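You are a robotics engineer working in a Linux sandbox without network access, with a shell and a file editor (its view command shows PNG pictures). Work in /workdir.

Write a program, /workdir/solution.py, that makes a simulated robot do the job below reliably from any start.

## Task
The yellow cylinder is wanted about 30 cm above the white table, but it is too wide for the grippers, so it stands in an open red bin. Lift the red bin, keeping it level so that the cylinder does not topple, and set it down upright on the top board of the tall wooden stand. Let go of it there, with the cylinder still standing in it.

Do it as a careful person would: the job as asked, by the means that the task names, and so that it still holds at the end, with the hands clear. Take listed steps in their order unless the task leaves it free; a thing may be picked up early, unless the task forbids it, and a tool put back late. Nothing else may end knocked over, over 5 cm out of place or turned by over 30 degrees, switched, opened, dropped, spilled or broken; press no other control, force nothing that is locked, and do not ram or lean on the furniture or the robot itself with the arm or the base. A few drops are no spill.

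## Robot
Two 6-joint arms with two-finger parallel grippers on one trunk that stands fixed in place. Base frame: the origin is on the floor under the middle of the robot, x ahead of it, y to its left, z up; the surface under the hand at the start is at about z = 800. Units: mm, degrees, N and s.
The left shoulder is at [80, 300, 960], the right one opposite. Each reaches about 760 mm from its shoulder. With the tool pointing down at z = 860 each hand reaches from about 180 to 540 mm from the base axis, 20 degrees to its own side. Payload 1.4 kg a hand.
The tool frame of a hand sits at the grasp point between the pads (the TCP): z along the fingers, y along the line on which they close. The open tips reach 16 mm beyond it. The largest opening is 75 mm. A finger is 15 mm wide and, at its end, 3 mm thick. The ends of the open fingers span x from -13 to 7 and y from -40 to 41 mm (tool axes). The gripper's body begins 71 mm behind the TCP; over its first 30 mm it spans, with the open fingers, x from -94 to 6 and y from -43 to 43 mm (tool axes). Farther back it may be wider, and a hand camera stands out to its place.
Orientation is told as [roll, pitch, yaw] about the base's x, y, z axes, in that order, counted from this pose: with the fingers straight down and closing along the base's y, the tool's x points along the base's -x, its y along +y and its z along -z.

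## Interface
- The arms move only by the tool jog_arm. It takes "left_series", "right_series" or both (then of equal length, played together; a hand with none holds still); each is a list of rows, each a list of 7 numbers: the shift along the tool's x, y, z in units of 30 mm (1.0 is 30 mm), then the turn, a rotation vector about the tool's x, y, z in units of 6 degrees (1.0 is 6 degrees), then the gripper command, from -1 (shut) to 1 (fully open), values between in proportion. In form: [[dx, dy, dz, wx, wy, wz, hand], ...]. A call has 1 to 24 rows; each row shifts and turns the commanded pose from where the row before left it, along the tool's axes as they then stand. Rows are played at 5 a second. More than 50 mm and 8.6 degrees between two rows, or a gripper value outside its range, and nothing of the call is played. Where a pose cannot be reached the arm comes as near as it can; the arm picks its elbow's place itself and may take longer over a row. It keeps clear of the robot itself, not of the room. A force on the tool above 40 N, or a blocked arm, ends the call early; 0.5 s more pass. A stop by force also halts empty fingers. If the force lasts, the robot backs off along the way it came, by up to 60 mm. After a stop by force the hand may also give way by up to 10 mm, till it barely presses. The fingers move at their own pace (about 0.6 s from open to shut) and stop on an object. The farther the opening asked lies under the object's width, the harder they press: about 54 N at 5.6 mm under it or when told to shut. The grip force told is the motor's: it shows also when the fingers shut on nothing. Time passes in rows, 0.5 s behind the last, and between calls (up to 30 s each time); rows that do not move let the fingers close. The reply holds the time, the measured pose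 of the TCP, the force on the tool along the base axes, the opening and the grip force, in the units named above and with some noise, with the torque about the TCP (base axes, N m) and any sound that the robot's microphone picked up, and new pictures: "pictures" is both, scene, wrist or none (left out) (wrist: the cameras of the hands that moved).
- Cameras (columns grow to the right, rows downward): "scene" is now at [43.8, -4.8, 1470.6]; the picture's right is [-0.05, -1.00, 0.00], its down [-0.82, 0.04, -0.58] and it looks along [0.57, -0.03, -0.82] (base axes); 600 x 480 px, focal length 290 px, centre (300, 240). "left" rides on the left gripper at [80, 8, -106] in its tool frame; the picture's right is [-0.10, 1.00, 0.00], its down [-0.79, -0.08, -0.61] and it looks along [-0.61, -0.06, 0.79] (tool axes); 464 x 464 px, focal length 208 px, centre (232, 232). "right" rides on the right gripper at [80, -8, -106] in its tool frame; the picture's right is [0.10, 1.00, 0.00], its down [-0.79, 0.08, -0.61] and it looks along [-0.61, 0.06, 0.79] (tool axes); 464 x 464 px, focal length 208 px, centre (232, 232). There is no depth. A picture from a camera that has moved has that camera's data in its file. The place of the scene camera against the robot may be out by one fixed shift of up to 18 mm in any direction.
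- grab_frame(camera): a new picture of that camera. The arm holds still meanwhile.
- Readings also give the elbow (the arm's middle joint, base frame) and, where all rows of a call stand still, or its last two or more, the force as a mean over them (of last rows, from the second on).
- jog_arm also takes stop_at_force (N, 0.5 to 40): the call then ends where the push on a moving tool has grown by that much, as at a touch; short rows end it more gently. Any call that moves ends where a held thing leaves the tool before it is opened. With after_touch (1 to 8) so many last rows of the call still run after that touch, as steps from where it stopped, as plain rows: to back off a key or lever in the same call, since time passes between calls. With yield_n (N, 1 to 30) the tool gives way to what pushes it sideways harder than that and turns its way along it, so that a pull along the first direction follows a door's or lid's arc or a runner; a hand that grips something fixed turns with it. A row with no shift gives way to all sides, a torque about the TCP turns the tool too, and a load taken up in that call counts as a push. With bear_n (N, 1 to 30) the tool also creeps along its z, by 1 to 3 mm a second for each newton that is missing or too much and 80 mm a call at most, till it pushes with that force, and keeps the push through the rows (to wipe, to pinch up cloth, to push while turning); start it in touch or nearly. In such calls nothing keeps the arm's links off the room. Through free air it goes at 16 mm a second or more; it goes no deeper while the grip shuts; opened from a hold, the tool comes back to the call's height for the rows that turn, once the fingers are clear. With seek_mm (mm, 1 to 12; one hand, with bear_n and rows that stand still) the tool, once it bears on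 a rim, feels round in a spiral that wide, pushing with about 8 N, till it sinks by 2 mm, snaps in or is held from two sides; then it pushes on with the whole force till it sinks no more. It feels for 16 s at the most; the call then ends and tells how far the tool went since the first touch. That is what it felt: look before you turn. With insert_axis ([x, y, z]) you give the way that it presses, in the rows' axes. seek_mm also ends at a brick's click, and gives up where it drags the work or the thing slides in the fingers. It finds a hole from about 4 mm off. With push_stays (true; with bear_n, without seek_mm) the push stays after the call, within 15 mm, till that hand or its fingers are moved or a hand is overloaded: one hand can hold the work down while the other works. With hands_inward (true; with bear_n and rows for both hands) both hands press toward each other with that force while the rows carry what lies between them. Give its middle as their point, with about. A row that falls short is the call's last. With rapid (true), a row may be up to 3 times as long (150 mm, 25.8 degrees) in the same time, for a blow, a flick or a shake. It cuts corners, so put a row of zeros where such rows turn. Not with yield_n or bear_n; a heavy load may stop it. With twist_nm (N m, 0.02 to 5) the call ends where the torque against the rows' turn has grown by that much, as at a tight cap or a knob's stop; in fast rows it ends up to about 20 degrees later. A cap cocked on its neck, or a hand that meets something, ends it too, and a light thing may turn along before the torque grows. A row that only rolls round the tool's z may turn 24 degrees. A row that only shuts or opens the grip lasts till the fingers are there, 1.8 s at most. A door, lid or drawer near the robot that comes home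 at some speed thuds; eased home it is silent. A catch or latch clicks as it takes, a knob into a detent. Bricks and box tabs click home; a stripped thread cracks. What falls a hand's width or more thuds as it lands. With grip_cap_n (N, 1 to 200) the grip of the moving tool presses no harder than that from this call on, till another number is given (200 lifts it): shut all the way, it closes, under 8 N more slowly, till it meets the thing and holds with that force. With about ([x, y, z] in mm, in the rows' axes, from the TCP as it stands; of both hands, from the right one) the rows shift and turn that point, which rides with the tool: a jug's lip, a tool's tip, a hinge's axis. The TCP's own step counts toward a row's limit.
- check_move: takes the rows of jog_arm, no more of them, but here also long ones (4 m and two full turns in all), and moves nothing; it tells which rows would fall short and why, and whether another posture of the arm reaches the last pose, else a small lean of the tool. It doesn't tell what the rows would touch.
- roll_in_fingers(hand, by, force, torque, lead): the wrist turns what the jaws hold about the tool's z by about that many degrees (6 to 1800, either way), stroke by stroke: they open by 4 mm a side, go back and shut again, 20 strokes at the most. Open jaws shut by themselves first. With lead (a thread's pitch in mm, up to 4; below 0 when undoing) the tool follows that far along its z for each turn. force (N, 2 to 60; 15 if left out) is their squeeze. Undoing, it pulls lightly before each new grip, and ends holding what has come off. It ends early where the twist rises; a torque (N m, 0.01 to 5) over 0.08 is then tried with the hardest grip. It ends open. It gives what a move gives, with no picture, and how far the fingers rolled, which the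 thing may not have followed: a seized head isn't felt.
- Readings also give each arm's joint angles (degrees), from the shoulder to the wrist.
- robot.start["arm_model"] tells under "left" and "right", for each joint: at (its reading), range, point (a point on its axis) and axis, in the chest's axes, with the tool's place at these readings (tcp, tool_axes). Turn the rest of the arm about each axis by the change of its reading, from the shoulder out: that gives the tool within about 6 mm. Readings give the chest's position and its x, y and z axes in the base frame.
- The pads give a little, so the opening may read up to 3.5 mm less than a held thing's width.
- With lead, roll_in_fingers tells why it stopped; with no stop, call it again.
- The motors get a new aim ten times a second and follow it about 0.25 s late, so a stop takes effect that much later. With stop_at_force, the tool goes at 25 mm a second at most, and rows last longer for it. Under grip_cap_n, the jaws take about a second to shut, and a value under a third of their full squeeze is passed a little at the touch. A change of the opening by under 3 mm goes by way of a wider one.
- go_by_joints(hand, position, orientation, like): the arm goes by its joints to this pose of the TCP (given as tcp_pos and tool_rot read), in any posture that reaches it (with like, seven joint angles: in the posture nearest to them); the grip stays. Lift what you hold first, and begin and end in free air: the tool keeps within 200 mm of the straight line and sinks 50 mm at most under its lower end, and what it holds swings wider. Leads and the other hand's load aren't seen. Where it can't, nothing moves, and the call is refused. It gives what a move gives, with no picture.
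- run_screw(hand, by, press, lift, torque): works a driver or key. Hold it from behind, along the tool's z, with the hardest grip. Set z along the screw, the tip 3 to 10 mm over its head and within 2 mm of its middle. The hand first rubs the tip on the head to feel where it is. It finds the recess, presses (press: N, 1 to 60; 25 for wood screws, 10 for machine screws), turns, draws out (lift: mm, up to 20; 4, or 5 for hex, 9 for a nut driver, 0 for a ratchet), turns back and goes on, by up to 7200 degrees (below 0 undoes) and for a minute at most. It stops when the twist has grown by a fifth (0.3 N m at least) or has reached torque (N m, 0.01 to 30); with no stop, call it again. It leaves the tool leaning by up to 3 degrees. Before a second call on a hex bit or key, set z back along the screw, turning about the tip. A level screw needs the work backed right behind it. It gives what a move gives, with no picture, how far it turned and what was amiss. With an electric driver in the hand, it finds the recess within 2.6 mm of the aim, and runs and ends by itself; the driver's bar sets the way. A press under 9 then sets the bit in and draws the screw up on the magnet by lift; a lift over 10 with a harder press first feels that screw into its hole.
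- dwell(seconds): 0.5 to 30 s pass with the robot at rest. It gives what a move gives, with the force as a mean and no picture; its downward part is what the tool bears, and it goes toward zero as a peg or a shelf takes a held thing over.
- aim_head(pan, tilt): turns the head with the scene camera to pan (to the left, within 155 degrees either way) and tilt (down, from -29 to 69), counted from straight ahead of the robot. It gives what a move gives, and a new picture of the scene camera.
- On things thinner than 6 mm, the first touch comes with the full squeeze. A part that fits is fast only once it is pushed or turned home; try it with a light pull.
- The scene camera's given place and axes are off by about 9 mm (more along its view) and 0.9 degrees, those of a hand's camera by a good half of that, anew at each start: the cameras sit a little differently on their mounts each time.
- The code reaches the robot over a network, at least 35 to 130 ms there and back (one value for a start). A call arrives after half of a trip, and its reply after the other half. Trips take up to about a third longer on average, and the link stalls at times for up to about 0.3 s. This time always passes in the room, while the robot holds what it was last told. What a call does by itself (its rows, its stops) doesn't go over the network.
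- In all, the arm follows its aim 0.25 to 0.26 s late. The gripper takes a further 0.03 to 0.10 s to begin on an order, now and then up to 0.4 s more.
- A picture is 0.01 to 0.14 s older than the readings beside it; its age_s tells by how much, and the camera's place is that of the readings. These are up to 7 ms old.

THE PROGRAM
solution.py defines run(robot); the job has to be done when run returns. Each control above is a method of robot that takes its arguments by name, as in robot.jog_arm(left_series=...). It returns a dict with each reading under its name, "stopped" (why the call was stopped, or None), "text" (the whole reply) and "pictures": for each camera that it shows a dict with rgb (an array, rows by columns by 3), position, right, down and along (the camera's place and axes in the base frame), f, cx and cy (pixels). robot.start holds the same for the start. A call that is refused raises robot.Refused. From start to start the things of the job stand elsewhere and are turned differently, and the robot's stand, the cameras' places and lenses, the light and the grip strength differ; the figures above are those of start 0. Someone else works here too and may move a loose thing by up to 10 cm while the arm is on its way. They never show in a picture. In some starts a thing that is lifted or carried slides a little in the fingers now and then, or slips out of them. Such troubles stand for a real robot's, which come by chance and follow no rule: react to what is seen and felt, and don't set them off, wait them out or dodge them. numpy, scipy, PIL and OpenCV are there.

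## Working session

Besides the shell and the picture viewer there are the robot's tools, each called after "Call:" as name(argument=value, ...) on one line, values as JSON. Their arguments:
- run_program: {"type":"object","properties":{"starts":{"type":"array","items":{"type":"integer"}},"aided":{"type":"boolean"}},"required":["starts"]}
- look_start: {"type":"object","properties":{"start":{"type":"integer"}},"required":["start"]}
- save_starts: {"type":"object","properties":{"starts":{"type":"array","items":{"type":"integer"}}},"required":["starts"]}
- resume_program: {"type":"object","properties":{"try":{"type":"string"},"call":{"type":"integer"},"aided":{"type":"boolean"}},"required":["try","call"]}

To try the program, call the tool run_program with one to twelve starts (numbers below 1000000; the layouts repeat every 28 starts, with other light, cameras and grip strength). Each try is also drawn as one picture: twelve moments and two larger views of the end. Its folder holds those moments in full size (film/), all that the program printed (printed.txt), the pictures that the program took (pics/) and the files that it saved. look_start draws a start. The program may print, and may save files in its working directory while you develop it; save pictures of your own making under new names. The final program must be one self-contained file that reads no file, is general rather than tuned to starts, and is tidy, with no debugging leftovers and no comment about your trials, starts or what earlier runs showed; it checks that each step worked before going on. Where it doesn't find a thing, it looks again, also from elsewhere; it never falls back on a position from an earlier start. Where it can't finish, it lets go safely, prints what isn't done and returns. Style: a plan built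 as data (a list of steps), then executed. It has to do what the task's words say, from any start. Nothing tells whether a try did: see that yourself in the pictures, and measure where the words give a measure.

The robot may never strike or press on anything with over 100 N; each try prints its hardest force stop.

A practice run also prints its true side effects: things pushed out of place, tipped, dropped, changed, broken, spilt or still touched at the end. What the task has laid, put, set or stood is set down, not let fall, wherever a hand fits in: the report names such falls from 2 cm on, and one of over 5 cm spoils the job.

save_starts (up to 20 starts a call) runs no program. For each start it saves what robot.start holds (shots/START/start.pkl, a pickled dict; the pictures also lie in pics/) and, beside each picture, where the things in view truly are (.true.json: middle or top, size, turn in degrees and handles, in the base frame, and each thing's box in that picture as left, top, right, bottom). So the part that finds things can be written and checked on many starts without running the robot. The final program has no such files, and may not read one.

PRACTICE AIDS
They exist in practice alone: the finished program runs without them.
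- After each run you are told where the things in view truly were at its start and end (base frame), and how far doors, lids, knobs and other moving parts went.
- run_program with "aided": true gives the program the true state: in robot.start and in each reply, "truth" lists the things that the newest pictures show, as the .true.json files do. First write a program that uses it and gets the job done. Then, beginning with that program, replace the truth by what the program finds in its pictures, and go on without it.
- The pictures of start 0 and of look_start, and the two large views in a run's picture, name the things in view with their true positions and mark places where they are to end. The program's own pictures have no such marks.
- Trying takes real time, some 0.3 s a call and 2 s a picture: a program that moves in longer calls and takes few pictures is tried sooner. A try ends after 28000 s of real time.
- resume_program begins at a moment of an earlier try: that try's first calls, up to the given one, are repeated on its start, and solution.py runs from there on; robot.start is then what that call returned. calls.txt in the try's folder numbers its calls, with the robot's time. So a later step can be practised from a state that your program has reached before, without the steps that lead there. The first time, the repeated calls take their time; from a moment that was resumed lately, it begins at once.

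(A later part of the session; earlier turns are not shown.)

```bash
cd /workdir; ls; wc -l dev/core.py; cat dev/core.py
```

```text
dev
pics
runs
shots
solution.py
start0
943 dev/core.py
"""Lift the red bin by a side wall, keep it level, and set it on the top board of the stand.

Units are mm and degrees. A pose is a 4 x 4 matrix in the base frame. The frames of the bin and
of the stand sit under their middles; the bin's x runs from its low front wall to its back wall.
"""
import re
from collections import namedtuple
from itertools import product

import cv2
import numpy as np
from scipy.spatial.transform import Rotation

TABLE_Z = 800.0
STAND_HEIGHT = 300.0
CLUTTER_Z = TABLE_Z + 145  # hands travel above whatever else stands on the table
UP = np.array([0.0, 0.0, 1.0])
WALLS = {"left": 1, "right": -1}  # each hand takes the bin's wall on its own side
AJAR, SHUT = 0.15, -1.0
HOVER, CARRY_HEIGHT = 30.0, 50.0  # of the bin over its place
SEEN = 0.33  # the least score of a fit that counts
MOVED_AT_MOST = 160.0
ATTEMPTS = 10


class StepFailed(Exception):
    """A step's check shows that it did not do its part."""


# ---------------------------------------------------------------- poses

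def pose(position=(0, 0, 0), turn=(0, 0, 0)):
    matrix = np.eye(4)
    matrix[:3, :3] = Rotation.from_rotvec(turn, degrees=True).as_matrix()
    matrix[:3, 3] = position
    return matrix


FINGERS_DOWN = pose(turn=(0, 180, 0))
inverse = np.linalg.inv


def length(vectors):
    return np.linalg.norm(vectors, axis=-1)


def place(frame, points):
    """Points of a frame (or of a stack of frames) in the outer frame."""
    return points @ np.swapaxes(frame[..., :3, :3], -1, -2) + frame[..., None, :3, 3]


def rotvec(matrix):
    return Rotation.from_matrix(matrix[:3, :3]).as_rotvec(degrees=True)


def nudged(frame, change):
    """The frame shifted by change[:3] and turned on the spot by change[3:], in base axes."""
    result = pose(frame[:3, 3] + change[:3], change[3:])
    result[:3, :3] = result[:3, :3] @ frame[:3, :3]
    return result


def change(first, second):
    """The nudge that takes the first frame to the second."""
    return np.r_[second[:3, 3] - first[:3, 3], rotvec(second[:3, :3] @ first[:3, :3].T)]


def raised(frame, height):
    return pose(height * UP) @ frame


def tilt_of(frame):
    return np.degrees(np.arccos(np.clip(frame[2, 2], -1, 1)))


def spot_of(frame):
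    """x, y, z and yaw."""
    return np.r_[frame[:3, 3], np.degrees(np.arctan2(frame[1, 0], frame[0, 0]))]


def level(spots):
    """Level frames at the given x, y, z and yaw."""
    spots = np.asarray(spots, float)
    frames = np.tile(np.eye(4), spots.shape[:-1] + (1, 1))
    yaw = np.radians(spots[..., 3])
    frames[..., 0, 0] = frames[..., 1, 1] = np.cos(yaw)
    frames[..., 1, 0], frames[..., 0, 1] = np.sin(yaw), -np.sin(yaw)
    frames[..., :3, 3] = spots[..., :3]
    return frames


def resting(frame):
    """The frame set level at the height of the table or of the stand's board, whichever is nearer."""
    x, y, z, yaw = spot_of(frame)
    return level([x, y, TABLE_Z + STAND_HEIGHT * (z > TABLE_Z + STAND_HEIGHT / 2), yaw])


# ---------------------------------------------------------------- shapes

class Shape:
    """A thing of one colour, made of boxes (low corner, high corner), with points on its edges.

    contrast mixes a pixel's colour into the values that tell the thing from its surroundings.
    covers are boxes of other colours that go with the thing.
    """

    def __init__(self, colour, contrast, boxes, loops, covers):
        self.colour = colour
        self.contrast = np.array(contrast, float)
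        self.boxes, self.covers = np.array(boxes, float), np.array(covers, float)
        points, directions = [], []
        for loop in loops:
            corners = np.array(loop, float)
            ends = np.roll(corners, -1, axis=0) if len(corners) > 2 else corners[1:]
            for start, end in zip(corners, ends):
                span = length(end - start)
                rounding = np.clip(0.06 * span, 2.5, 9)
                for distance in np.arange(rounding, span - rounding, 1.0):
                    points.append(start + (end - start) * distance / span)
                    directions.append((end - start) / span)
        self.points, self.directions = np.array(points), np.array(directions)


def rectangle(x, y, z):
    return [(-x, y, z), (x, y, z), (x, -y, z), (-x, -y, z)]


def bin_shape():
    x, y, rim, wall, sill, post = 117.3, 75.0, 125.0, 3.0, 68.7, 62.7
    boxes = [[(-x, y - wall, 0), (x, y, rim)], [(-x, -y, 0), (x, wall - y, rim)],
             [(x - wall, -y, 0), (x, y, rim)], [(-x, -y, 0), (wall - x, y, sill)],
             [(-x, post, 0), (wall - x, y, rim)], [(-x, -y, 0), (wall - x, -post, rim)],
             [(-x, -y, 0), (x, y, wall)]]
    notch = [(-x, -post, rim), (-x, -post, sill), (-x, post, sill), (-x, post, rim)]
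    label = [(-122.4, -53.1, 36.2), (-122.4, 53.1, 36.2), (-122.4, 53.1, 60.6), (-122.4, -53.1, 60.6)]
    uprights = list(zip(rectangle(x, y, 0), rectangle(x, y, rim)))
    inner_rims = [[(-x, side, rim), (x, side, rim)] for side in (y - wall, wall - y)]
    loops = [rectangle(x, y, 0), rectangle(x, y, rim) + notch, label] + uprights + inner_rims
    cylinder = [[(-a, -b, wall), (a, b, 196)] for a, b in ((40, 16), (30, 30), (16, 40))]
    return Shape("red", np.eye(3), boxes, loops, [(label[0], label[2])] + cylinder)


def stand_shape():
    boards = [(75, STAND_HEIGHT - 11, STAND_HEIGHT), (100, 0, 14)]
    boxes = [[(-half, -half, low), (half, half, high)] for half, low, high in boards]
    loops = [rectangle(half, half, z) for half, *heights in boards for z in heights]
    return Shape("wood", [[1], [0], [-1]], boxes, loops, [[(-18, -18, 14), (18, 18, 285)]])


BIN, STAND = bin_shape(), stand_shape()
BIN_BULK = [[(-120, -77, 0), (118, 77, 125)], [(-50, -50, 0), (50, 50, 196)]]
STAND_BULK = [[(-85, -85, 283), (85, 85, 300)], [(-22, -22, 0), (22, 22, 290)],
              [(-100, -100, 0), (100, 100, 16)]]
BIN_SPHERES = np.array([(x, y, 60, 72) for x, y in product((-75, 0, 75), (-35, 35))] + [(0, 0, 165, 55)], float)
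BIN_HULL = np.array([(x, y, z) for x, y, z in product((-117, -58, 0, 58, 117), (-75, 0, 75), (0, 62, 125))
                     if abs(x) == 117 or y], float)


# ---------------------------------------------------------------- seeing

def sample(image, pixels, mode=cv2.INTER_NEAREST):
    pixels = np.clip(pixels, -1e4, 1e4).astype(np.float32)
    return cv2.remap(image, pixels[..., 0], pixels[..., 1], mode, borderMode=cv2.BORDER_REPLICATE)


class View:
    """One picture with its camera."""

    def __init__(self, picture):
        self.eye = np.array(picture["position"], float)
        self.axes = np.array([picture["right"], picture["down"], picture["along"]], float)
        self.focal = picture["f"]
        self.centre = np.array([picture["cx"], picture["cy"]]) - 0.5
        self.screens = []
        rgb = np.asarray(picture["rgb"], np.float32)
        self.size = np.array(rgb.shape[1::-1])
        high, low = rgb.max(2), rgb.min(2)
        greys = rgb[(high > 70) & (high < 245) & (low > 0.72 * high)]
        if len(greys) > 500:
            rgb = rgb / np.median(greys / greys.mean(1, keepdims=True), axis=0)
        self.rgb = rgb
        hue, sat, val = cv2.split(cv2.cvtColor(cv2.GaussianBlur(rgb, (0, 0), 0.7), cv2.COLOR_RGB2HSV))
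        masks = {"red": ((hue < 19) | (hue > 335)) & (sat > 0.32) & (sat * val > 14),
                 "wood": (hue > 22) & (hue < 47) & (sat > 0.22) & (val > 35),
                 "yellow": (hue > 49) & (hue < 85) & (sat > 0.2) & (val > 55),
                 "other": (hue > 90) & (hue < 320) & (sat > 0.45) & (val > 45),
                 "dark": (val < 75) & (sat * val < 14)}
        self.masks = {name: mask.astype(np.uint8) for name, mask in masks.items()}

    def screen(self, centres, radii):
        """Expect nothing to show behind these spheres."""
        self.screens.append((centres, radii))

    def project(self, points):
        local = (points - self.eye) @ self.axes.T
        return self.centre + self.focal * local[..., :2] / np.maximum(local[..., 2:], 1.0)

    def rays(self, pixels):
        flat = (pixels - self.centre) / self.focal
        return flat @ self.axes[:2] + self.axes[2]

    def at_height(self, pixel, z):
        ray = self.rays(pixel)
        return self.eye + ray * (z - self.eye[2]) / min(ray[2], -1e-3)

    def shows(self, points):
        """Which points lie in the picture and behind no screen."""
        pixels, sight = self.project(points), points - self.eye
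        shown = (sight @ self.axes[2] > 10) & ((pixels > 3) & (pixels < self.size - 4)).all(1)
        for centres, radii in self.screens:
            share = np.clip(sight @ (centres - self.eye).T / length(sight)[:, None] ** 2, 0, 1)
            shown &= (length(self.eye + share[..., None] * sight[:, None] - centres) > radii).all(1)
        return shown

    def covered(self, shape, frame, pixels):
        """Which pixels would have the shape's colour if it stood at this pose."""
        eye = (self.eye - frame[:3, 3]) @ frame[:3, :3]
        slowness = 1 / ((self.rays(pixels.reshape(-1, 2)) @ frame[:3, :3]).T + 1e-12)

        def depth(boxes):
            a, b = ((boxes[:, end] - eye)[..., None] * slowness for end in (0, 1))
            enter, leave = np.minimum(a, b).max(1), np.maximum(a, b).min(1)
            return np.where((enter <= leave) & (leave > 0), enter, np.inf).min(0)

        return (depth(shape.boxes) < depth(shape.covers)).reshape(pixels.shape[:-1])

    def outline(self, shape, frame):
        """Evenly spaced points of the shape's outline, with their pixels and outward normals."""
        pixels = self.project(place(frame, shape.points))
        along = self.project(place(frame, shape.points + shape.directions)) - pixels
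        keep = np.flatnonzero(np.diff(np.cumsum(length(along)) // 2.5, prepend=0))
        keep = keep[self.shows(place(frame, shape.points[keep]))]
        points, pixels = shape.points[keep], pixels[keep]
        normals = along[keep, ::-1] * [1, -1] / length(along[keep])[:, None]
        sides = self.covered(shape, frame, pixels[:, None] + normals[:, None] * [[-0.2], [0.2]])
        outward = sides[:, 0].astype(int) - sides[:, 1]
        keep = outward != 0
        return points[keep], pixels[keep], (normals * outward[:, None])[keep]

    def edges(self, shape, pixels, normals, reach):
        """The nearest ends of the shape's colour along the normals, and which were found."""
        def across(offsets):
            return pixels[:, None] + normals[:, None] * offsets[..., None]

        steps = np.arange(-reach, reach + 1.0)
        inside = sample(self.masks[shape.colour], across(steps[None])) > 0
        distance = np.where(inside[:, :-1] & ~inside[:, 1:], np.abs(steps[:-1] + 0.5), np.inf)
        offset = steps[distance.argmin(1), None] + 0.5
        profile = sample(self.rgb, across(offset + np.arange(-2.5, 2.6, 0.5)), cv2.INTER_LINEAR)
        profile = (profile - profile[:, -1:]) @ shape.contrast
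        share = (profile * profile[:, :1]).sum(2) / (length(profile[:, :1]) ** 2 + 1e-6)
        offset = offset - 2.75 + 0.5 * np.clip(share, 0, 1).sum(1, keepdims=True)
        return pixels + normals * offset, np.isfinite(distance.min(1))

    def fit(self, shape, guess, spread, reach):
        """Pull the shape's outline onto the picture's edges; spread is the guess's uncertainty.

        Returns the pose and the share of the outline that lies on an edge there, less if little shows.
        """
        frame, stiffness = guess, np.array(spread, float) ** -2
        for window in np.round(np.geomspace(reach, 2.6, 10)):
            points, pixels, normals = self.outline(shape, frame)
            if len(points) < 8:
                return guess, 0.0
            edges, found = self.edges(shape, pixels, normals, window)

            def misses(trial):
                return ((self.project(place(trial, points)) - edges) * normals).sum(1)

            for _ in range(3):
                miss = misses(frame)
                slopes = np.array([misses(nudged(frame, 0.01 * axis)) - miss for axis in np.eye(6)]) / 0.01
                trust = found / (window / 1.5 * (1 + (3 * miss / window) ** 2)) ** 2
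                pull = stiffness * change(frame, guess) - slopes @ (trust * miss)
                frame = nudged(frame, np.linalg.solve((slopes * trust) @ slopes.T + np.diag(stiffness), pull))
        return frame, np.sum(found & (np.abs(misses(frame)) < 1.8)) / (len(points) + 10)

    def overlap(self, shape, frame):
        """How well the shape's area agrees with its colour in the picture, from 0 to 1."""
        pixels = np.dstack(np.meshgrid(*(np.arange(1.0, n, 4) for n in self.size)))
        drawn = self.covered(shape, frame, pixels)
        seen = (self.masks[shape.colour][1::4, 1::4] & cv2.dilate(drawn.astype(np.uint8), np.ones((7, 7)))) > 0
        missing = drawn & ~seen
        hidden = ~self.shows(self.eye + 2000 * self.rays(pixels[missing]))
        hidden |= sum(self.masks.values())[1::4, 1::4][missing] > 0
        return (drawn & seen).sum() / max(1, (drawn | seen).sum() - 0.8 * hidden.sum())

    def best_fit(self, shape, guesses, spread, reach):
        """The best pose from several guesses and its score from 0 to 1."""
        fits = sorted((self.fit(shape, guess, spread, reach) for guess in guesses), key=lambda fit: -fit[1])
        scored = [(frame, share * self.overlap(shape, frame)) for frame, share in fits[:5]]
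        return max(scored, key=lambda fit: fit[1], default=(None, 0.0))

    def blobs(self, colour, height, area):
        """Where patches of this colour lie within reach, taken to be at this height over the table."""
        mask = cv2.morphologyEx(self.masks[colour], cv2.MORPH_CLOSE, np.ones((5, 5)))
        stats = cv2.connectedComponentsWithStats(mask)[2][1:]
        points = [self.at_height(row[:2] + row[2:4] / 2, TABLE_Z + height) for row in stats if row[4] > area]
        return [point[:2] for point in points if 180 < point[0] < 900 and abs(point[1]) < 800]

    def search(self, shape, spots):
        """The shape's best pose and its score, from guesses of x, y, z and yaw."""
        return self.best_fit(shape, [level(spot) for spot in spots], (100, 100, 8, 0.7, 0.7, 40), 22)

    def find_bin(self, yaws):
        """The bin on the table or at the height of the board, heading near one of these yaws; or None."""
        frame, score = self.search(BIN, [(x, y, TABLE_Z + height, yaw) for height in (0, STAND_HEIGHT)
                                         for x, y in self.blobs("red", height + 65, 200) for yaw in yaws])
        return frame if score > SEEN else None

    def find_stand(self, last, within):
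        """The stand, or None. A place up to within from its last one must fit clearly better than that."""
        spots = [(x, y, TABLE_Z, yaw) for height in (STAND_HEIGHT, 10) for x, y in self.blobs("wood", height, 200)
                 for yaw in (-30, 0, 30) if last is None or length(last[:2, 3] - (x, y)) < within]
< truncated lines 323-639 >
...height = max(93, 1.7 * pitch - 30)  # a flat hand grips higher, to keep its camera off the table
        hold, chain = by_wall(wall, -71, height, pitch), arms[side].chain
        before, after = by_wall(wall, -160, 165, pitch), by_wall(wall, -165, 140, max(pitch, 72))
        way_in = [source @ nudged(before, share * change(before, hold)) for share in (0, 0.6, 0.8, 1)]
        tools = np.broadcast_arrays(*way_in, ends @ hold, raised(ends @ hold, CARRY_HEIGHT), ends @ after)
        joints = chain.solve(np.stack(tools))
        room = joint_room(joints).min(0)
        bend = joints[..., 2].min(0) - ELBOW_CRANK
        space = clearance(chain.spheres(joints), ARM_RADII, obstacles).min((0, 2))
        cost = (12 * shortfall(room, 20) + 20 * shortfall(bend, 50) + 12 * shortfall(space + 15, 45)
                + ((pitch - 56) / 14) ** 2 + (turns / 22) ** 2)
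        grips += [Grip(cost[i], side, before, hold, after, turns[i])
                  for i in np.flatnonzero((room > 4) & (bend > 20) & (space > -15))]
    return min(grips, key=lambda grip: grip.cost, default=None)


# ---------------------------------------------------------------- the job

HEAD_SWEEP = [(0, 50), (30, 48), (-30, 48), (0, 30)]
SLIDES = [(0, 0), (7, 0), (15, 0), (3, 12), (3, 24), (14, 14)]
PARK_JOINTS = {"left": (60, -25, 115, 75, 0, 0), "right": (-25, -25, 115, 75, 0, 0)}


class Job:
    """What is known about the things, and the steps that the plans are made of."""

    def __init__(self, robot):
        self.rig = Rig(robot)
        self.bin = self.stand = None  # poses as the scene camera sees them
        self.others = []  # other things on the table, as obstacles
        self.arm = self.grip = None
        self.origin = None  # where the bin stood when the grip was chosen
        self.hold = None  # the tool in the bin's frame, while the hand is at the bin
        self.load = 0.0  # the share of the bin's weight that the arm bears
        self.misreading = np.zeros(6)  # from where the readings put the held bin to where it is seen

    def obstacles(self, with_bin=True):
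        things = [(resting(self.stand), STAND_BULK)] + self.others
        return TRUNK + ROOM + things + [(self.bin, BIN_BULK)] * with_bin

    def board(self):
        return place(self.stand, STAND_HEIGHT * UP[None])[0]

    def on_board(self):
        return level(np.r_[self.board(), spot_of(self.origin)[3] + self.grip.turn])

    def at_origin(self):
        return self.origin

    def holding(self):
        return self.arm is not None and self.arm.fingers == SHUT and 1 < self.arm.opening < 16

    def bin_is_placed(self):
        return length(self.bin[:3, 3] - self.board()) < 40 and tilt_of(self.bin) < 6

    # -- looking

    def note(self, view, afresh=False):
        """Take the things' places from a view, like their last ones unless afresh; False if it lacks one."""
        bin_pose = view.find_bin(range(0, 360, 30) if afresh else spot_of(self.bin)[3] + np.array([-30, 0, 30]))
        if bin_pose is not None:
            self.bin = bin_pose
            view.screen(place(self.bin, BIN_SPHERES[:, :3]), BIN_SPHERES[:, 3])
        stand = view.find_stand(self.stand, np.inf if afresh else MOVED_AT_MOST)
        self.stand = self.stand if stand is None else stand
        self.others = [(level([x, y, TABLE_Z, 0]), [[(-35, -35, 0), (35, 35, CLUTTER_Z - TABLE_Z)]])
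                       for x, y in view.blobs("other", 60, 40)] or self.others
        return bin_pose is not None and stand is not None

    def see_hold(self, guesses, spread):
        """Measure the hold with the hand's camera, from guesses of it; False if the bin isn't seen."""
        frame, score = self.rig.wrist(self.arm).best_fit(BIN, inverse(guesses), spread, 40)
        self.hold = inverse(frame) if score > SEEN else guesses[0]
        return score > SEEN

    def watch_load(self, tilt_spread=1.3):
        """Check that the bin is still held, and measure how it hangs and where the stand is."""
        if not self.holding():
            raise StepFailed("the bin is not in the fingers")
        self.see_hold([slid(self.hold, *slide) for slide in SLIDES], (8, 8, 8, 1.2, 4, 1.2))
        view = self.rig.scene()
        read = self.arm.tool @ inverse(self.hold)
        self.bin = nudged(read, self.misreading)
        guesses = [raised(self.bin, height) for height in (0, 20, -20)]
        seen, score = view.best_fit(BIN, guesses, (15, 15, 15, tilt_spread, tilt_spread, 3), 16)
        if score > SEEN:
            self.bin, self.misreading = seen, change(read, seen)
        view.screen(place(self.bin, BIN_SPHERES[:, :3]), BIN_SPHERES[:, 3])
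        stand = view.find_stand(self.stand, MOVED_AT_MOST)
        if stand is not None and length(change(self.stand, stand)[:2]) > 18:
            self.stand = stand

    # -- moving the hand at the bin

    def shift_hold(self, wanted, pace):
        self.arm.move([self.arm.aim @ inverse(self.hold) @ wanted], pace)

    def align(self, wanted, within):
        """Bring the open hand to a pose in the bin's frame, guided by its camera."""
        for _ in range(4):
            error = change(self.hold, wanted)
            if length(error[:3]) < within and length(error[3:]) < within / 2:
                return
            self.shift_hold(wanted, 12)
            if not self.see_hold([wanted], (10, 10, 10, 3, 3, 3)) or length(change(self.hold, wanted)[:3]) > 30:
                raise StepFailed("the hand's camera does not show the bin where it was")
        if length(change(self.hold, wanted)[:3]) > 2.5 * within:
            raise StepFailed("the hand does not come into line with the bin's wall")

    def send(self, bin_poses, loads, pace):
        """Lead the held bin through the poses; loads are the shares of its weight that the arm bears.

        The command makes up for the joints' sag. At rest it lies lower, for friction bears a part.
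        """
        def command(bin_pose, load, at_rest=False):
            tool = bin_pose @ self.hold
            levers = self.arm.chain.levers(tool, bin_pose[:3, 3])
            relief = at_rest * LOADED_LAG * np.tanh(levers / 40)
            return self.arm.chain.turned(tool, load * (JOINT_SAG * levers - relief))

        offset = change(command(self.bin, self.load, at_rest=True), self.arm.aim)
        commands = [nudged(command(*pair), offset) for pair in zip(bin_poses, loads)]
        self.load = max(loads)
        self.arm.move(commands, pace, LOADED_LAG, nudged(command(bin_poses[-1], loads[-1], at_rest=True), offset))
        self.load = loads[-1]
        self.watch_load()

    def hover(self, destination, within):
        """Correct the held bin until it is seen level and a little above its destination."""
        def miss():
            return length(change(self.bin, raised(destination(self), HOVER))[:3])

        for _ in range(4):
            if (miss() < within and tilt_of(self.bin) < 2) or miss() > 60:
                break
            self.send([raised(destination(self), HOVER)], [1], 8)
        return miss() < 2.5 * within and tilt_of(self.bin) < 6

    def carry_stages(self, goal):
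        """Level poses of the bin that lead round the obstacles to the goal, in short stretches."""
        obstacles, chain = self.obstacles(with_bin=False), self.arm.chain
        radii = np.r_[ARM_RADII, np.zeros(len(BIN_HULL))]

        def bodies(spots):
            joints = chain.solve(level(spots) @ self.hold)
            return joints, np.concatenate([chain.spheres(joints), place(level(spots), BIN_HULL)], -2)

        def cost(spots):
            joints, centres = bodies(spots)
            strain = shortfall(joint_room(joints), 15) + shortfall(joints[..., 2] - ELBOW_CRANK, 40)
            tightness = shortfall(clearance(centres, radii, obstacles), 45)
            return travel_cost(centres, 300 * tightness) + 300 * strain.sum(-1)

        path = best_path(spot_of(self.bin), spot_of(goal), (50, 50, 70, 6), cost)
        require_clear(clearance(bodies(path)[1], radii, obstacles))
        way = np.cumsum(length(np.diff(path[:, :3], axis=0)))
        stages = np.ceil(way / way[-1] * np.ceil(way[-1] / 130) - 1e-9)
        return [level(path[1:][stages == stage]) for stage in np.unique(stages)]

    # -- steps

    def survey(self):
        found = self.note(self.rig.scene(self.rig.robot.start if self.bin is None else None), afresh=True)
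        if not found and not any(self.note(self.rig.turn_head(*angles), afresh=True) for angles in HEAD_SWEEP):
            raise StepFailed("the bin and the stand are not both seen")
        self.note(self.rig.face([self.bin[:3, 3], self.board() + 100 * UP]), afresh=True)

    def choose_grip(self):
        grip = best_grip(self.rig.arms, resting(self.bin), self.board(), self.obstacles(with_bin=False))
        if grip is None:
            raise StepFailed("no hand reaches both the bin and the stand")
        self.grip, self.arm, self.origin = grip, self.rig.arms[grip.side], level(spot_of(self.bin))

    def park(self, arm):
        goal = arm.chain.forward(np.array(PARK_JOINTS[arm.side], float))[0]
        if length(change(arm.tool, goal)[:3]) > 25:
            arm.travel(goal, self.obstacles())

    def park_free_hand(self):
        self.park(next(arm for arm in self.rig.arms.values() if arm is not self.arm))

    def approach(self):
        self.arm.fingers = AJAR
        self.arm.travel(resting(self.bin) @ self.grip.before, self.obstacles())
        self.note(self.rig.scene())
        moved = change(self.origin, self.bin)
        if length(moved[:2]) > 20 or abs(moved[5]) > 8:
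            raise StepFailed("the bin has been moved")

    def straddle_wall(self):
        guess = inverse(resting(self.bin)) @ self.arm.tool
        shifts = [(0, 0, 0), (0, 25, 0), (0, -25, 0), (0, 0, 20), (0, 0, -20)]
        if not self.see_hold([pose(shift) @ guess for shift in shifts], (25, 25, 25, 5, 5, 5)):
            raise StepFailed("the hand's camera does not show the bin")
        before, hold = self.grip.before, self.grip.hold
        self.align(before, 12)
        self.align(nudged(before, 0.35 * change(before, hold)), 6)
        self.align(hold, 3.5)

    def close_fingers(self):
        self.arm.set_fingers(SHUT)
        self.load, self.misreading = 0.0, change(self.arm.tool @ inverse(self.hold), level(spot_of(self.bin)))
        self.watch_load(tilt_spread=0.3)

    def take_weight(self):
        start = level(spot_of(self.bin))
        self.send([start, raised(start, HOVER)], [1, 1], 8)

    def lift_off(self):
        self.take_weight()
        if not self.hover(Job.at_origin, 16):
            raise StepFailed("the bin does not come up level")

    def carry(self, destination):
        for _ in range(3):
            stand = self.stand
            for poses in self.carry_stages(raised(destination(self), CARRY_HEIGHT)):
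                if self.hold[2, 3] > 110 and self.bin[2, 3] < destination(self)[2, 3] - 100:
                    raise StepFailed("the bin has slid down to the fingertips")
                if self.stand is stand:
                    self.send(poses, [1] * len(poses), 16)
            if self.stand is stand and self.hover(destination, 9):
                return
        raise StepFailed("the bin does not come level over its place")

    def set_down(self, destination):
        self.send([destination(self)] * 2, [1, 0], 5)
        if tilt_of(self.bin) > 3:
            self.send([destination(self)], [0], 5)
        before = self.arm.tool
        self.arm.move([raised(before, -3)], 5)
        if before[2, 3] - self.arm.tool[2, 3] > 12:
            self.load = 1.0
            raise StepFailed("nothing takes the bin's weight")

    def check_seat(self):
        if not self.bin_is_placed():
            self.take_weight()
            raise StepFailed("the bin has not come down on the middle of the board")

    def let_go(self):
        self.arm.set_fingers(AJAR)
        if self.arm.opening < 25:
            raise StepFailed("the fingers do not open")
        self.shift_hold(self.grip.after if resting(self.bin)[2, 3] > TABLE_Z else self.grip.before, 10)
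        self.hold = None

    def clear_away(self):
        self.note(self.rig.scene())
        self.park(self.arm)

    def check_result(self):
        self.survey()
        if not self.bin_is_placed():
            raise StepFailed("the bin is not seen upright on the board")
        if not self.rig.scene().cylinder_stands(self.bin):
            raise StepFailed("the cylinder is not seen standing in the bin")


# ---------------------------------------------------------------- plans

Step = namedtuple("Step", "name action arguments", defaults=[()])
SURVEY = [Step("find the bin and the stand", Job.survey)]
PICK_UP = [Step("choose a hand and a grip", Job.choose_grip),
           Step("park the free hand", Job.park_free_hand),
           Step("bring the hand before the bin", Job.approach),
           Step("put the fingers astride the wall", Job.straddle_wall),
           Step("grip the wall", Job.close_fingers),
           Step("lift the bin and level it", Job.lift_off)]
DELIVER = [Step("carry the bin over the board", Job.carry, (Job.on_board,)),
           Step("set the bin on the board", Job.set_down, (Job.on_board,)),
           Step("check how it stands", Job.check_seat)]
PUT_BACK = [Step("see how the bin hangs", Job.watch_load),
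            Step("carry the bin back", Job.carry, (Job.at_origin,)),
            Step("set the bin where it stood", Job.set_down, (Job.at_origin,))]
LET_GO = [Step("let go and draw back", Job.let_go)]
CLEAR_AWAY = [Step("take the hand away", Job.clear_away)]
CHECK = [Step("check the result", Job.check_result)]


def work_plan(job):
    """The steps from what the survey has shown to the finished job."""
    return CHECK if job.bin_is_placed() else PICK_UP + DELIVER + LET_GO + CLEAR_AWAY + CHECK


def retreat_plan(job):
    """The steps that leave the bin standing and the hand clear of it, from wherever a plan broke off."""
    parts = [(PUT_BACK, job.holding() and job.load > 0), (LET_GO, job.hold is not None),
             (CLEAR_AWAY, job.arm is not None)]
    return [step for steps, needed in parts if needed for step in steps]


def execute(job, plan):
    """Take the steps in turn; False as soon as one fails."""
    for step in plan:
        try:
            step.action(job, *step.arguments)
        except (StepFailed, job.rig.robot.Refused) as trouble:
            print(f"Could not {step.name}: {trouble}.")
            return False
    return True


def run(robot):
    job = Job(robot)
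    for _ in range(ATTEMPTS):
        if execute(job, retreat_plan(job) + SURVEY) and execute(job, work_plan(job)):
            print("Done: the bin stands on the top board with the cylinder upright in it.")
            return
    for _ in range(ATTEMPTS):
        if execute(job, retreat_plan(job)):
            break
    print("Not done: the bin is not known to stand on the top board with the cylinder upright in it.")
```

```bash
cd /workdir; sed -n 320,645p dev/core.py
```

```text
    def cylinder_stands(self, bin_pose):
        """Whether yellow is seen from the bin's rim up to near the height of the upright cylinder."""
        feet = np.array(list(product(range(-70, 71, 10), range(-30, 31, 10), [0])), float)
        towards = (self.eye - bin_pose[:3, 3]) @ bin_pose[:3, :3] * [1, 1, 0]
        towards /= length(towards)
        flank = np.array([40 * (np.cos(a) * towards + np.sin(a) * np.cross(UP, towards)) + z * UP
                          for a in np.linspace(-1, 1, 5) for z in np.linspace(100, 168, 8)])
        yellow = sample(self.masks["yellow"], self.project(place(bin_pose, feet[:, None] + flank)))
        return yellow.mean(1).max() > 0.85

    def fingertip(self, tip, shank):
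        """The pixel near the expected tip that looks most like a dark wedge's point, and its score."""
        at, behind = self.project(np.array([tip, shank]))
        inward = (behind - at) / length(behind - at)
        grid = np.dstack(np.meshgrid(*[np.arange(-40, 40.1, 0.5)] * 2))
        patch = np.log(sample(self.rgb.max(2), at + grid, cv2.INTER_LINEAR) + 10)
        window = grid[56:-56, 56:-56]
        along, aside = window @ inward, np.abs(window @ (inward[::-1] * [1, -1]))
        depth = np.float32(np.minimum(along, 2 + 0.38 * along - aside))
        scores = cv2.matchTemplate(patch, -np.tanh(depth), cv2.TM_CCOEFF_NORMED, mask=np.float32(np.abs(depth) < 4))
        best = np.unravel_index(np.nan_to_num(scores, posinf=0).argmax(), scores.shape)
        return at + grid[24:-24, 24:-24][best], scores[best]


# ---------------------------------------------------------------- arm model

SHOULDER_OFFSET, UPPER_ARM, FOREARM, WRIST_LINK, ELBOW_CRANK = 20.0, 264.0, 252.2, 74.0, 13.76
WRIST_IN_TOOL = np.array([-44.3, 0.0, -166.0])
JOINT_LOW = np.array([-145, -88, ELBOW_CRANK, -88, -88, -118])
JOINT_HIGH = np.array([145, 118, 175, 88, 88, 118])
JOINT_SAG = np.array([0, 4.2, 3.5, 25.0, 26.0, 23.0]) / 1000  # degrees per mm of the bin's lever
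JOINT_LAG = np.array([0.15, 0.45, 0.35, 0.45, 0.3, 0.25])  # degrees that friction holds a joint back
LOADED_LAG = 1.8 * JOINT_LAG
HAND_SPHERES = np.array([(-44, 0, -122, 38), (80, 0, -112, 22), (40, 0, -108, 14)]
                        + [(x, sign * y, z, radius) for sign in (1, -1) for x, y, z, radius in
                           ((-72, 28, -82, 28), (-18, 28, -82, 28), (-25, 34, -38, 24), (-3, 30, 2, 14))], float)
ARM_RADII = np.r_[[48.0] * 8, 36.0, HAND_SPHERES[:, 3]]


class Chain:
    """Kinematics of one arm. Joints: swivel, shoulder, elbow, wrist pitch, wrist yaw, roll."""

    def __init__(self, base):
        self.base = base

    def forward(self, joints):
        """The tool's pose, and a point and the axis of each joint."""
        swivel, shoulder, elbow, pitch, yaw, roll = np.moveaxis(np.radians(joints)[..., None], -2, 0)
        out = np.cos(swivel) * [1, 0, 0] + np.sin(swivel) * [0, 1, 0]
        across = np.cross(UP, out)

        def leaning(angle):
            return out * np.sin(angle) + UP * np.cos(angle)

        link = leaning(shoulder + elbow + pitch)
        at_shoulder = self.base + SHOULDER_OFFSET * out
        at_elbow = at_shoulder + UPPER_ARM * leaning(shoulder)
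        at_pitch = at_elbow + FOREARM * leaning(shoulder + elbow - np.radians(ELBOW_CRANK))
        at_wrist = at_pitch + WRIST_LINK * link
        hinge = np.cross(link, across)
        z = link * np.cos(yaw) + across * np.sin(yaw)
        x = -hinge * np.cos(roll) + np.cross(hinge, z) * np.sin(roll)
        tool = np.tile(np.eye(4), z.shape[:-1] + (1, 1))
        tool[..., :3, :3] = np.stack([x, np.cross(z, x), z], -1)
        tool[..., :3, 3] = at_wrist - tool[..., :3, :3] @ WRIST_IN_TOOL
        points = np.stack(np.broadcast_arrays(self.base, at_shoulder, at_elbow, at_pitch, at_wrist, at_wrist), -2)
        axes = np.stack(np.broadcast_arrays(UP, across, across, across, hinge, z), -2)
        return tool, points, axes

    def solve(self, tool):
        """The joints for a pose of the tool. Out of reach, the elbow comes out past its range."""
        wrist = tool[..., :3, 3] + tool[..., :3, :3] @ WRIST_IN_TOOL - self.base
        x, z = tool[..., :3, 0], tool[..., :3, 2]
        swivel = np.arctan2(wrist[..., 1], wrist[..., 0])
        out = np.stack([np.cos(swivel), np.sin(swivel), 0 * swivel], -1)
        across = np.cross(UP, out)
        lean = np.arctan2((z * out).sum(-1), z[..., 2]) % (2 * np.pi)
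        radius = length(wrist[..., :2]) - SHOULDER_OFFSET - WRIST_LINK * np.sin(lean)
        height = wrist[..., 2] - WRIST_LINK * np.cos(lean)
        cosine = (radius ** 2 + height ** 2 - UPPER_ARM ** 2 - FOREARM ** 2) / (2 * UPPER_ARM * FOREARM)
        bend = np.arccos(np.clip(cosine, -1, 1)) - np.maximum(cosine - 1, 0)
        shoulder = np.arctan2(radius, height) - np.arctan2(FOREARM * np.sin(bend), UPPER_ARM + FOREARM * np.cos(bend))
        elbow = bend + np.radians(ELBOW_CRANK)
        unrolled = out * np.cos(lean)[..., None] - UP * np.sin(lean)[..., None]
        roll = np.arctan2((np.cross(unrolled, x) * z).sum(-1), (unrolled * x).sum(-1))
        yaw = np.arcsin(np.clip((z * across).sum(-1), -1, 1))
        return np.degrees(np.stack([swivel, shoulder, elbow, lean - shoulder - elbow, yaw, roll], -1))

    def spheres(self, joints):
        """Centres of the spheres of ARM_RADII that enclose the arm."""
        tool, points, axes = self.forward(joints)
        shoulder, elbow, pitch, wrist = (points[..., i, :] for i in (1, 2, 3, 4))
        links = [(shoulder + elbow) / 2] + [elbow + (pitch - elbow) * t for t in np.linspace(0, 1, 6)]
        links += [wrist, wrist + 40 * axes[..., 4, :]]
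        return np.concatenate([np.stack(links, -2), place(tool, HAND_SPHERES[:, :3])], -2)

    def levers(self, tool, weight_at):
        """Each joint's lever for lifting a weight at this point."""
        _, points, axes = self.forward(self.solve(tool))
        return np.cross(axes, weight_at - points)[:, 2]

    def turned(self, tool, angles):
        """The tool's pose after small turns of the joints."""
        _, points, axes = self.forward(self.solve(tool))
        turns = axes * angles[:, None]
        return nudged(tool, np.r_[np.cross(np.radians(turns), tool[:3, 3] - points).sum(0), turns.sum(0)])


def joint_room(joints):
    """Degrees from the nearest end of any joint's range."""
    return np.minimum(joints - JOINT_LOW, JOINT_HIGH - joints).min(-1)


# ---------------------------------------------------------------- path planning

TRUNK = [(np.eye(4), [[(-120, -400, 820), (168, 400, 858)], [(-30, -30, 850), (30, 30, 1550)]])]
ROOM = [(np.eye(4), [[(190, -1500, 0), (1500, 1500, TABLE_Z)], [(-900, -1500, 0), (1500, -590, 2000)]])]


def clearance(centres, radii, obstacles):
    """Each sphere's distance from the nearest of the obstacles (pose, boxes)."""
    nearest = np.inf
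    for frame, boxes in obstacles:
        local = (centres - frame[:3, 3]) @ frame[:3, :3]
        for low, high in np.array(boxes, float):
            outside = np.abs(local - (low + high) / 2) - (high - low) / 2
            nearest = np.minimum(nearest, length(np.maximum(outside, 0)) + np.minimum(outside.max(-1), 0))
    return nearest - radii


def shortfall(value, wanted):
    return (np.maximum(wanted - value, 0) / wanted) ** 2


def best_path(start, goal, spread, cost):
    """The cheapest chain of straight legs over three free waypoints, as closely spaced points."""
    blend = np.array([np.interp(np.linspace(0, 4, 33), range(5), row) for row in np.eye(5)]).T
    random = np.random.default_rng(0)
    best = mean = np.linspace(start, goal, 5)
    scatter = np.outer([0, 1, 1, 1, 0], spread)
    for _ in range(24):
        trials = np.concatenate([[best], mean + scatter * random.standard_normal((99, 5, len(start)))])
        elite = trials[np.argsort(cost(blend @ trials))[:12]]
        scatter = 0.5 * scatter + 0.5 * np.sqrt(((elite - mean) ** 2).mean(0))
        best, mean = elite[0], elite.mean(0)
    return blend @ best


def travel_cost(centres, penalty):
    """The way that the spheres go along each path, counted dearer where they have a penalty."""
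    steps = length(np.diff(centres, axis=-3))
    return (steps * (1 + penalty[..., 1:, :] + penalty[..., :-1, :])).sum(-2).mean(-1)


def require_clear(room):
    """A path may be tight only where its ends are."""
    if room.min() < min(room[0].min(), room[-1].min(), 10) - 8:
        raise StepFailed("there is no clear way")


# ---------------------------------------------------------------- the robot

class Arm:
    """One arm with its commanded pose. rig.reading is always the robot's latest reply."""

    def __init__(self, rig, side):
        self.rig, self.side = rig, side
        swivel, shoulder = rig.reading["arm_model"][side]["point"][:2]
        self.chain = Chain(np.r_[swivel[:2], shoulder[2]] + rig.reading["chest position"])
        self.aim = self.tool
        self.fingers = 1.0
        self.camera_error = self.fingertip_error(View(rig.reading["pictures"][side]))

    @property
    def tool(self):
        turn = Rotation.from_euler("xyz", self.rig.reading[self.side + "_tool_rot"], degrees=True)
        return pose(self.rig.reading[self.side + "_tcp_pos"], turn.as_rotvec(degrees=True)) @ FINGERS_DOWN

    @property
    def opening(self):
        return self.rig.reading[self.side + "_finger_gap"]

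    def spheres(self):
        return self.chain.spheres(self.chain.solve(self.tool))

    def fingertip_error(self, view):
        """How far from their known place the hand's camera puts the open fingertips, in tool axes."""
        tool, half = self.tool, self.opening / 2 + 1.5
        fingers = np.array([[(3.5, sign * half, 17), (-4.5, sign * (half + 3), -8)] for sign in (1, -1)])
        pixels, scores = zip(*(view.fingertip(*place(tool, finger)) for finger in fingers))
        tips, rays = place(tool, fingers[:, 0]), view.rays(np.array(pixels))
        depths = np.linalg.lstsq(rays.T * [1, -1], tips[0] - tips[1], rcond=None)[0]
        error = (view.eye + rays * depths[:, None] - tips).mean(0) @ tool[:3, :3]
        return error if min(scores) > 0.6 and length(error) < 22 else np.zeros(3)

    def rows(self, poses, pace):
        """Rows that lead from the first pose through the others at pace mm a row, easing in and out."""
        legs = [change(a, b) for a, b in zip(poses, poses[1:])]
        marks = np.cumsum([0] + [max(length(leg[:3]), 5 * length(leg[3:]), 1e-6) for leg in legs])
        count = int(np.ceil(marks[-1] / pace)) + 2
        speeds = np.minimum(np.minimum(np.arange(count), np.arange(count)[::-1]) + 1, 3)
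        rows, last = [], poses[0]
        for at in np.interp(np.cumsum(speeds) / speeds.sum() * marks[-1], marks, range(len(marks))):
            index = min(int(at), len(legs) - 1)
            now = nudged(poses[index], (at - index) * legs[index])
            step = inverse(last) @ now
            rows.append(np.r_[step[:3, 3] / 30, rotvec(step) / 6, self.fingers].tolist())
            last = now
        return rows

    def play(self, rows):
        """Play the rows as far as the arm reaches, keeping track of the commanded pose."""
        for first in range(0, len(rows), 24):
            batch = rows[first:first + 24]
            reply = self.rig.reading = self.rig.robot.jog_arm(**{self.side + "_series": batch})
            if reply["stopped"]:
                self.aim = self.tool
                raise StepFailed(f"the {self.side} arm {reply['stopped']}")
            fell_short = re.search(r"out of reach[^:]*: row (?:\d+, )*(\d+)", reply["text"])
            for row in np.array(batch[:int(fell_short[1]) - 1] if fell_short else batch):
                self.aim = self.aim @ pose(30 * row[:3], 6 * row[3:6])
            if fell_short:
                return

    def still_rows(self, fingers):
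        return [[0.0] * 6 + [float(value)] for value in fingers]

    def move(self, poses, pace, lag=JOINT_LAG, rest=None):
        """Lead the command through the poses, each joint ahead by its lag; settle at rest or the last pose."""
        motions = np.diff(self.chain.solve(np.array([self.aim, *poses])), axis=0)
        led = [self.chain.turned(tool, lag * np.tanh(8 * motion)) for tool, motion in zip(poses, motions)]
        settle = self.rows([led[-1], poses[-1] if rest is None else rest], 40) + self.still_rows([self.fingers] * 2)
        self.play(self.rows([self.aim, *led], pace) + settle)

    def set_fingers(self, command):
        ramp = np.r_[np.linspace(self.fingers, command, 7)[1:], [command] * 3]
        self.fingers = command
        self.play(self.still_rows(ramp))

    def travel(self, goal, obstacles):
        """Take the empty hand to a pose, round the obstacles and over the things on the table."""
        def cost(joints):
            centres = self.chain.spheres(joints)
            low = shortfall(centres[..., 2] - ARM_RADII - CLUTTER_Z, 20) * (centres[..., 0] > 230)
            return travel_cost(centres, 300 * shortfall(clearance(centres, ARM_RADII, obstacles), 45) + 2 * low)

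        path = best_path(self.chain.solve(self.tool), self.chain.solve(goal), [14] * 6,
                         lambda joints: cost(joints) + 100 * shortfall(joint_room(joints), 6).sum(-1))
        require_clear(clearance(self.chain.spheres(path), ARM_RADII, obstacles))
        self.aim = self.tool
        self.move(self.chain.forward(path[1:])[0], 30)
        if length(change(self.tool, goal)[:3]) > 40:
            raise StepFailed(f"the {self.side} hand does not get there")


class Rig:
    """The robot's arms and cameras."""

    def __init__(self, robot):
        self.robot, self.reading = robot, robot.start
        self.arms = {side: Arm(self, side) for side in WALLS}

    def scene(self, reply=None):
        view = View((reply or self.robot.grab_frame(camera="scene"))["pictures"]["scene"])
        for arm in self.arms.values():
            view.screen(arm.spheres(), ARM_RADII)
        return view

    def turn_head(self, pan, tilt):
        self.reading = self.robot.aim_head(pan=float(pan), tilt=float(min(tilt, 65)))
        return self.scene(self.reading)

    def face(self, points):
        """Turn the head to the middle of the points."""
        sights = np.array(points) - self.robot.start["pictures"]["scene"]["position"]
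        x, y, z = (sights / length(sights)[:, None]).mean(0)
        return self.turn_head(np.degrees(np.arctan2(y, x)), np.degrees(np.arctan2(-z, np.hypot(x, y))))

    def wrist(self, arm):
        """A view of the hand's camera, in the tool's frame."""
        view = View(self.robot.grab_frame(camera=arm.side)["pictures"][arm.side])
        turn, position = arm.tool[:3, :3], arm.tool[:3, 3]
        view.eye, view.axes = (view.eye - position) @ turn - arm.camera_error, view.axes @ turn
        return view


# ---------------------------------------------------------------- grips

Grip = namedtuple("Grip", "cost side before hold after turn")


def by_wall(wall, x, z, pitch):
    """The tool in the bin's frame: in line with a side wall, leaning from upright towards the bin's back."""
    return pose((x, 73 * wall, z), (0, -pitch, 0)) @ FINGERS_DOWN


def slid(hold, droop, drop):
    """The hold of shut fingers after the bin has tipped back by an angle and sunk by a length."""
    wall, pitch = np.sign(hold[1, 3]), np.degrees(np.arctan2(hold[0, 2], -hold[2, 2]))
    flat = nudged(by_wall(wall, hold[0, 3], hold[2, 3] + drop, pitch), np.r_[np.zeros(5), 3 * wall])
    pivot = pose((-112, 0, 105))
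    return pivot @ pose(turn=(0, -droop, 0)) @ inverse(pivot) @ flat


def best_grip(arms, source, target, obstacles):
    """The hand, hold and turn of the bin that leave most room on the way from source to target."""
    turns = np.arange(-45, 46, 5.0)
    ends = level([np.r_[target, spot_of(source)[3] + turn] for turn in turns])
    grips = []
    for (side, wall), pitch in product(WALLS.items(), range(47, 84, 3)):
        height = max(93, 1.7 * pitch - 30)  # a flat hand grips higher, to keep its camera off the table
        hold, chain = by_wall(wall, -71, height, pitch), arms[side].chain
        before, after = by_wall(wall, -160, 165, pitch), by_wall(wall, -165, 140, max(pitch, 72))
        way_in = [source @ nudged(before, share * change(before, hold)) for share in (0, 0.6, 0.8, 1)]
        tools = np.broadcast_arrays(*way_in, ends @ hold, raised(ends @ hold, CARRY_HEIGHT), ends @ after)
        joints = chain.solve(np.stack(tools))
        room = joint_room(joints).min(0)
        bend = joints[..., 2].min(0) - ELBOW_CRANK
        space = clearance(chain.spheres(joints), ARM_RADII, obstacles).min((0, 2))
        cost = (12 * shortfall(room, 20) + 20 * shortfall(bend, 50) + 12 * shortfall(space + 15, 45)
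                + ((pitch - 56) / 14) ** 2 + (turns / 22) ** 2)
        grips += [Grip(cost[i], side, before, hold, after, turns[i])
                  for i in np.flatnonzero((room > 4) & (bend > 20) & (space > -15))]
    return min(grips, key=lambda grip: grip.cost, default=None)
```

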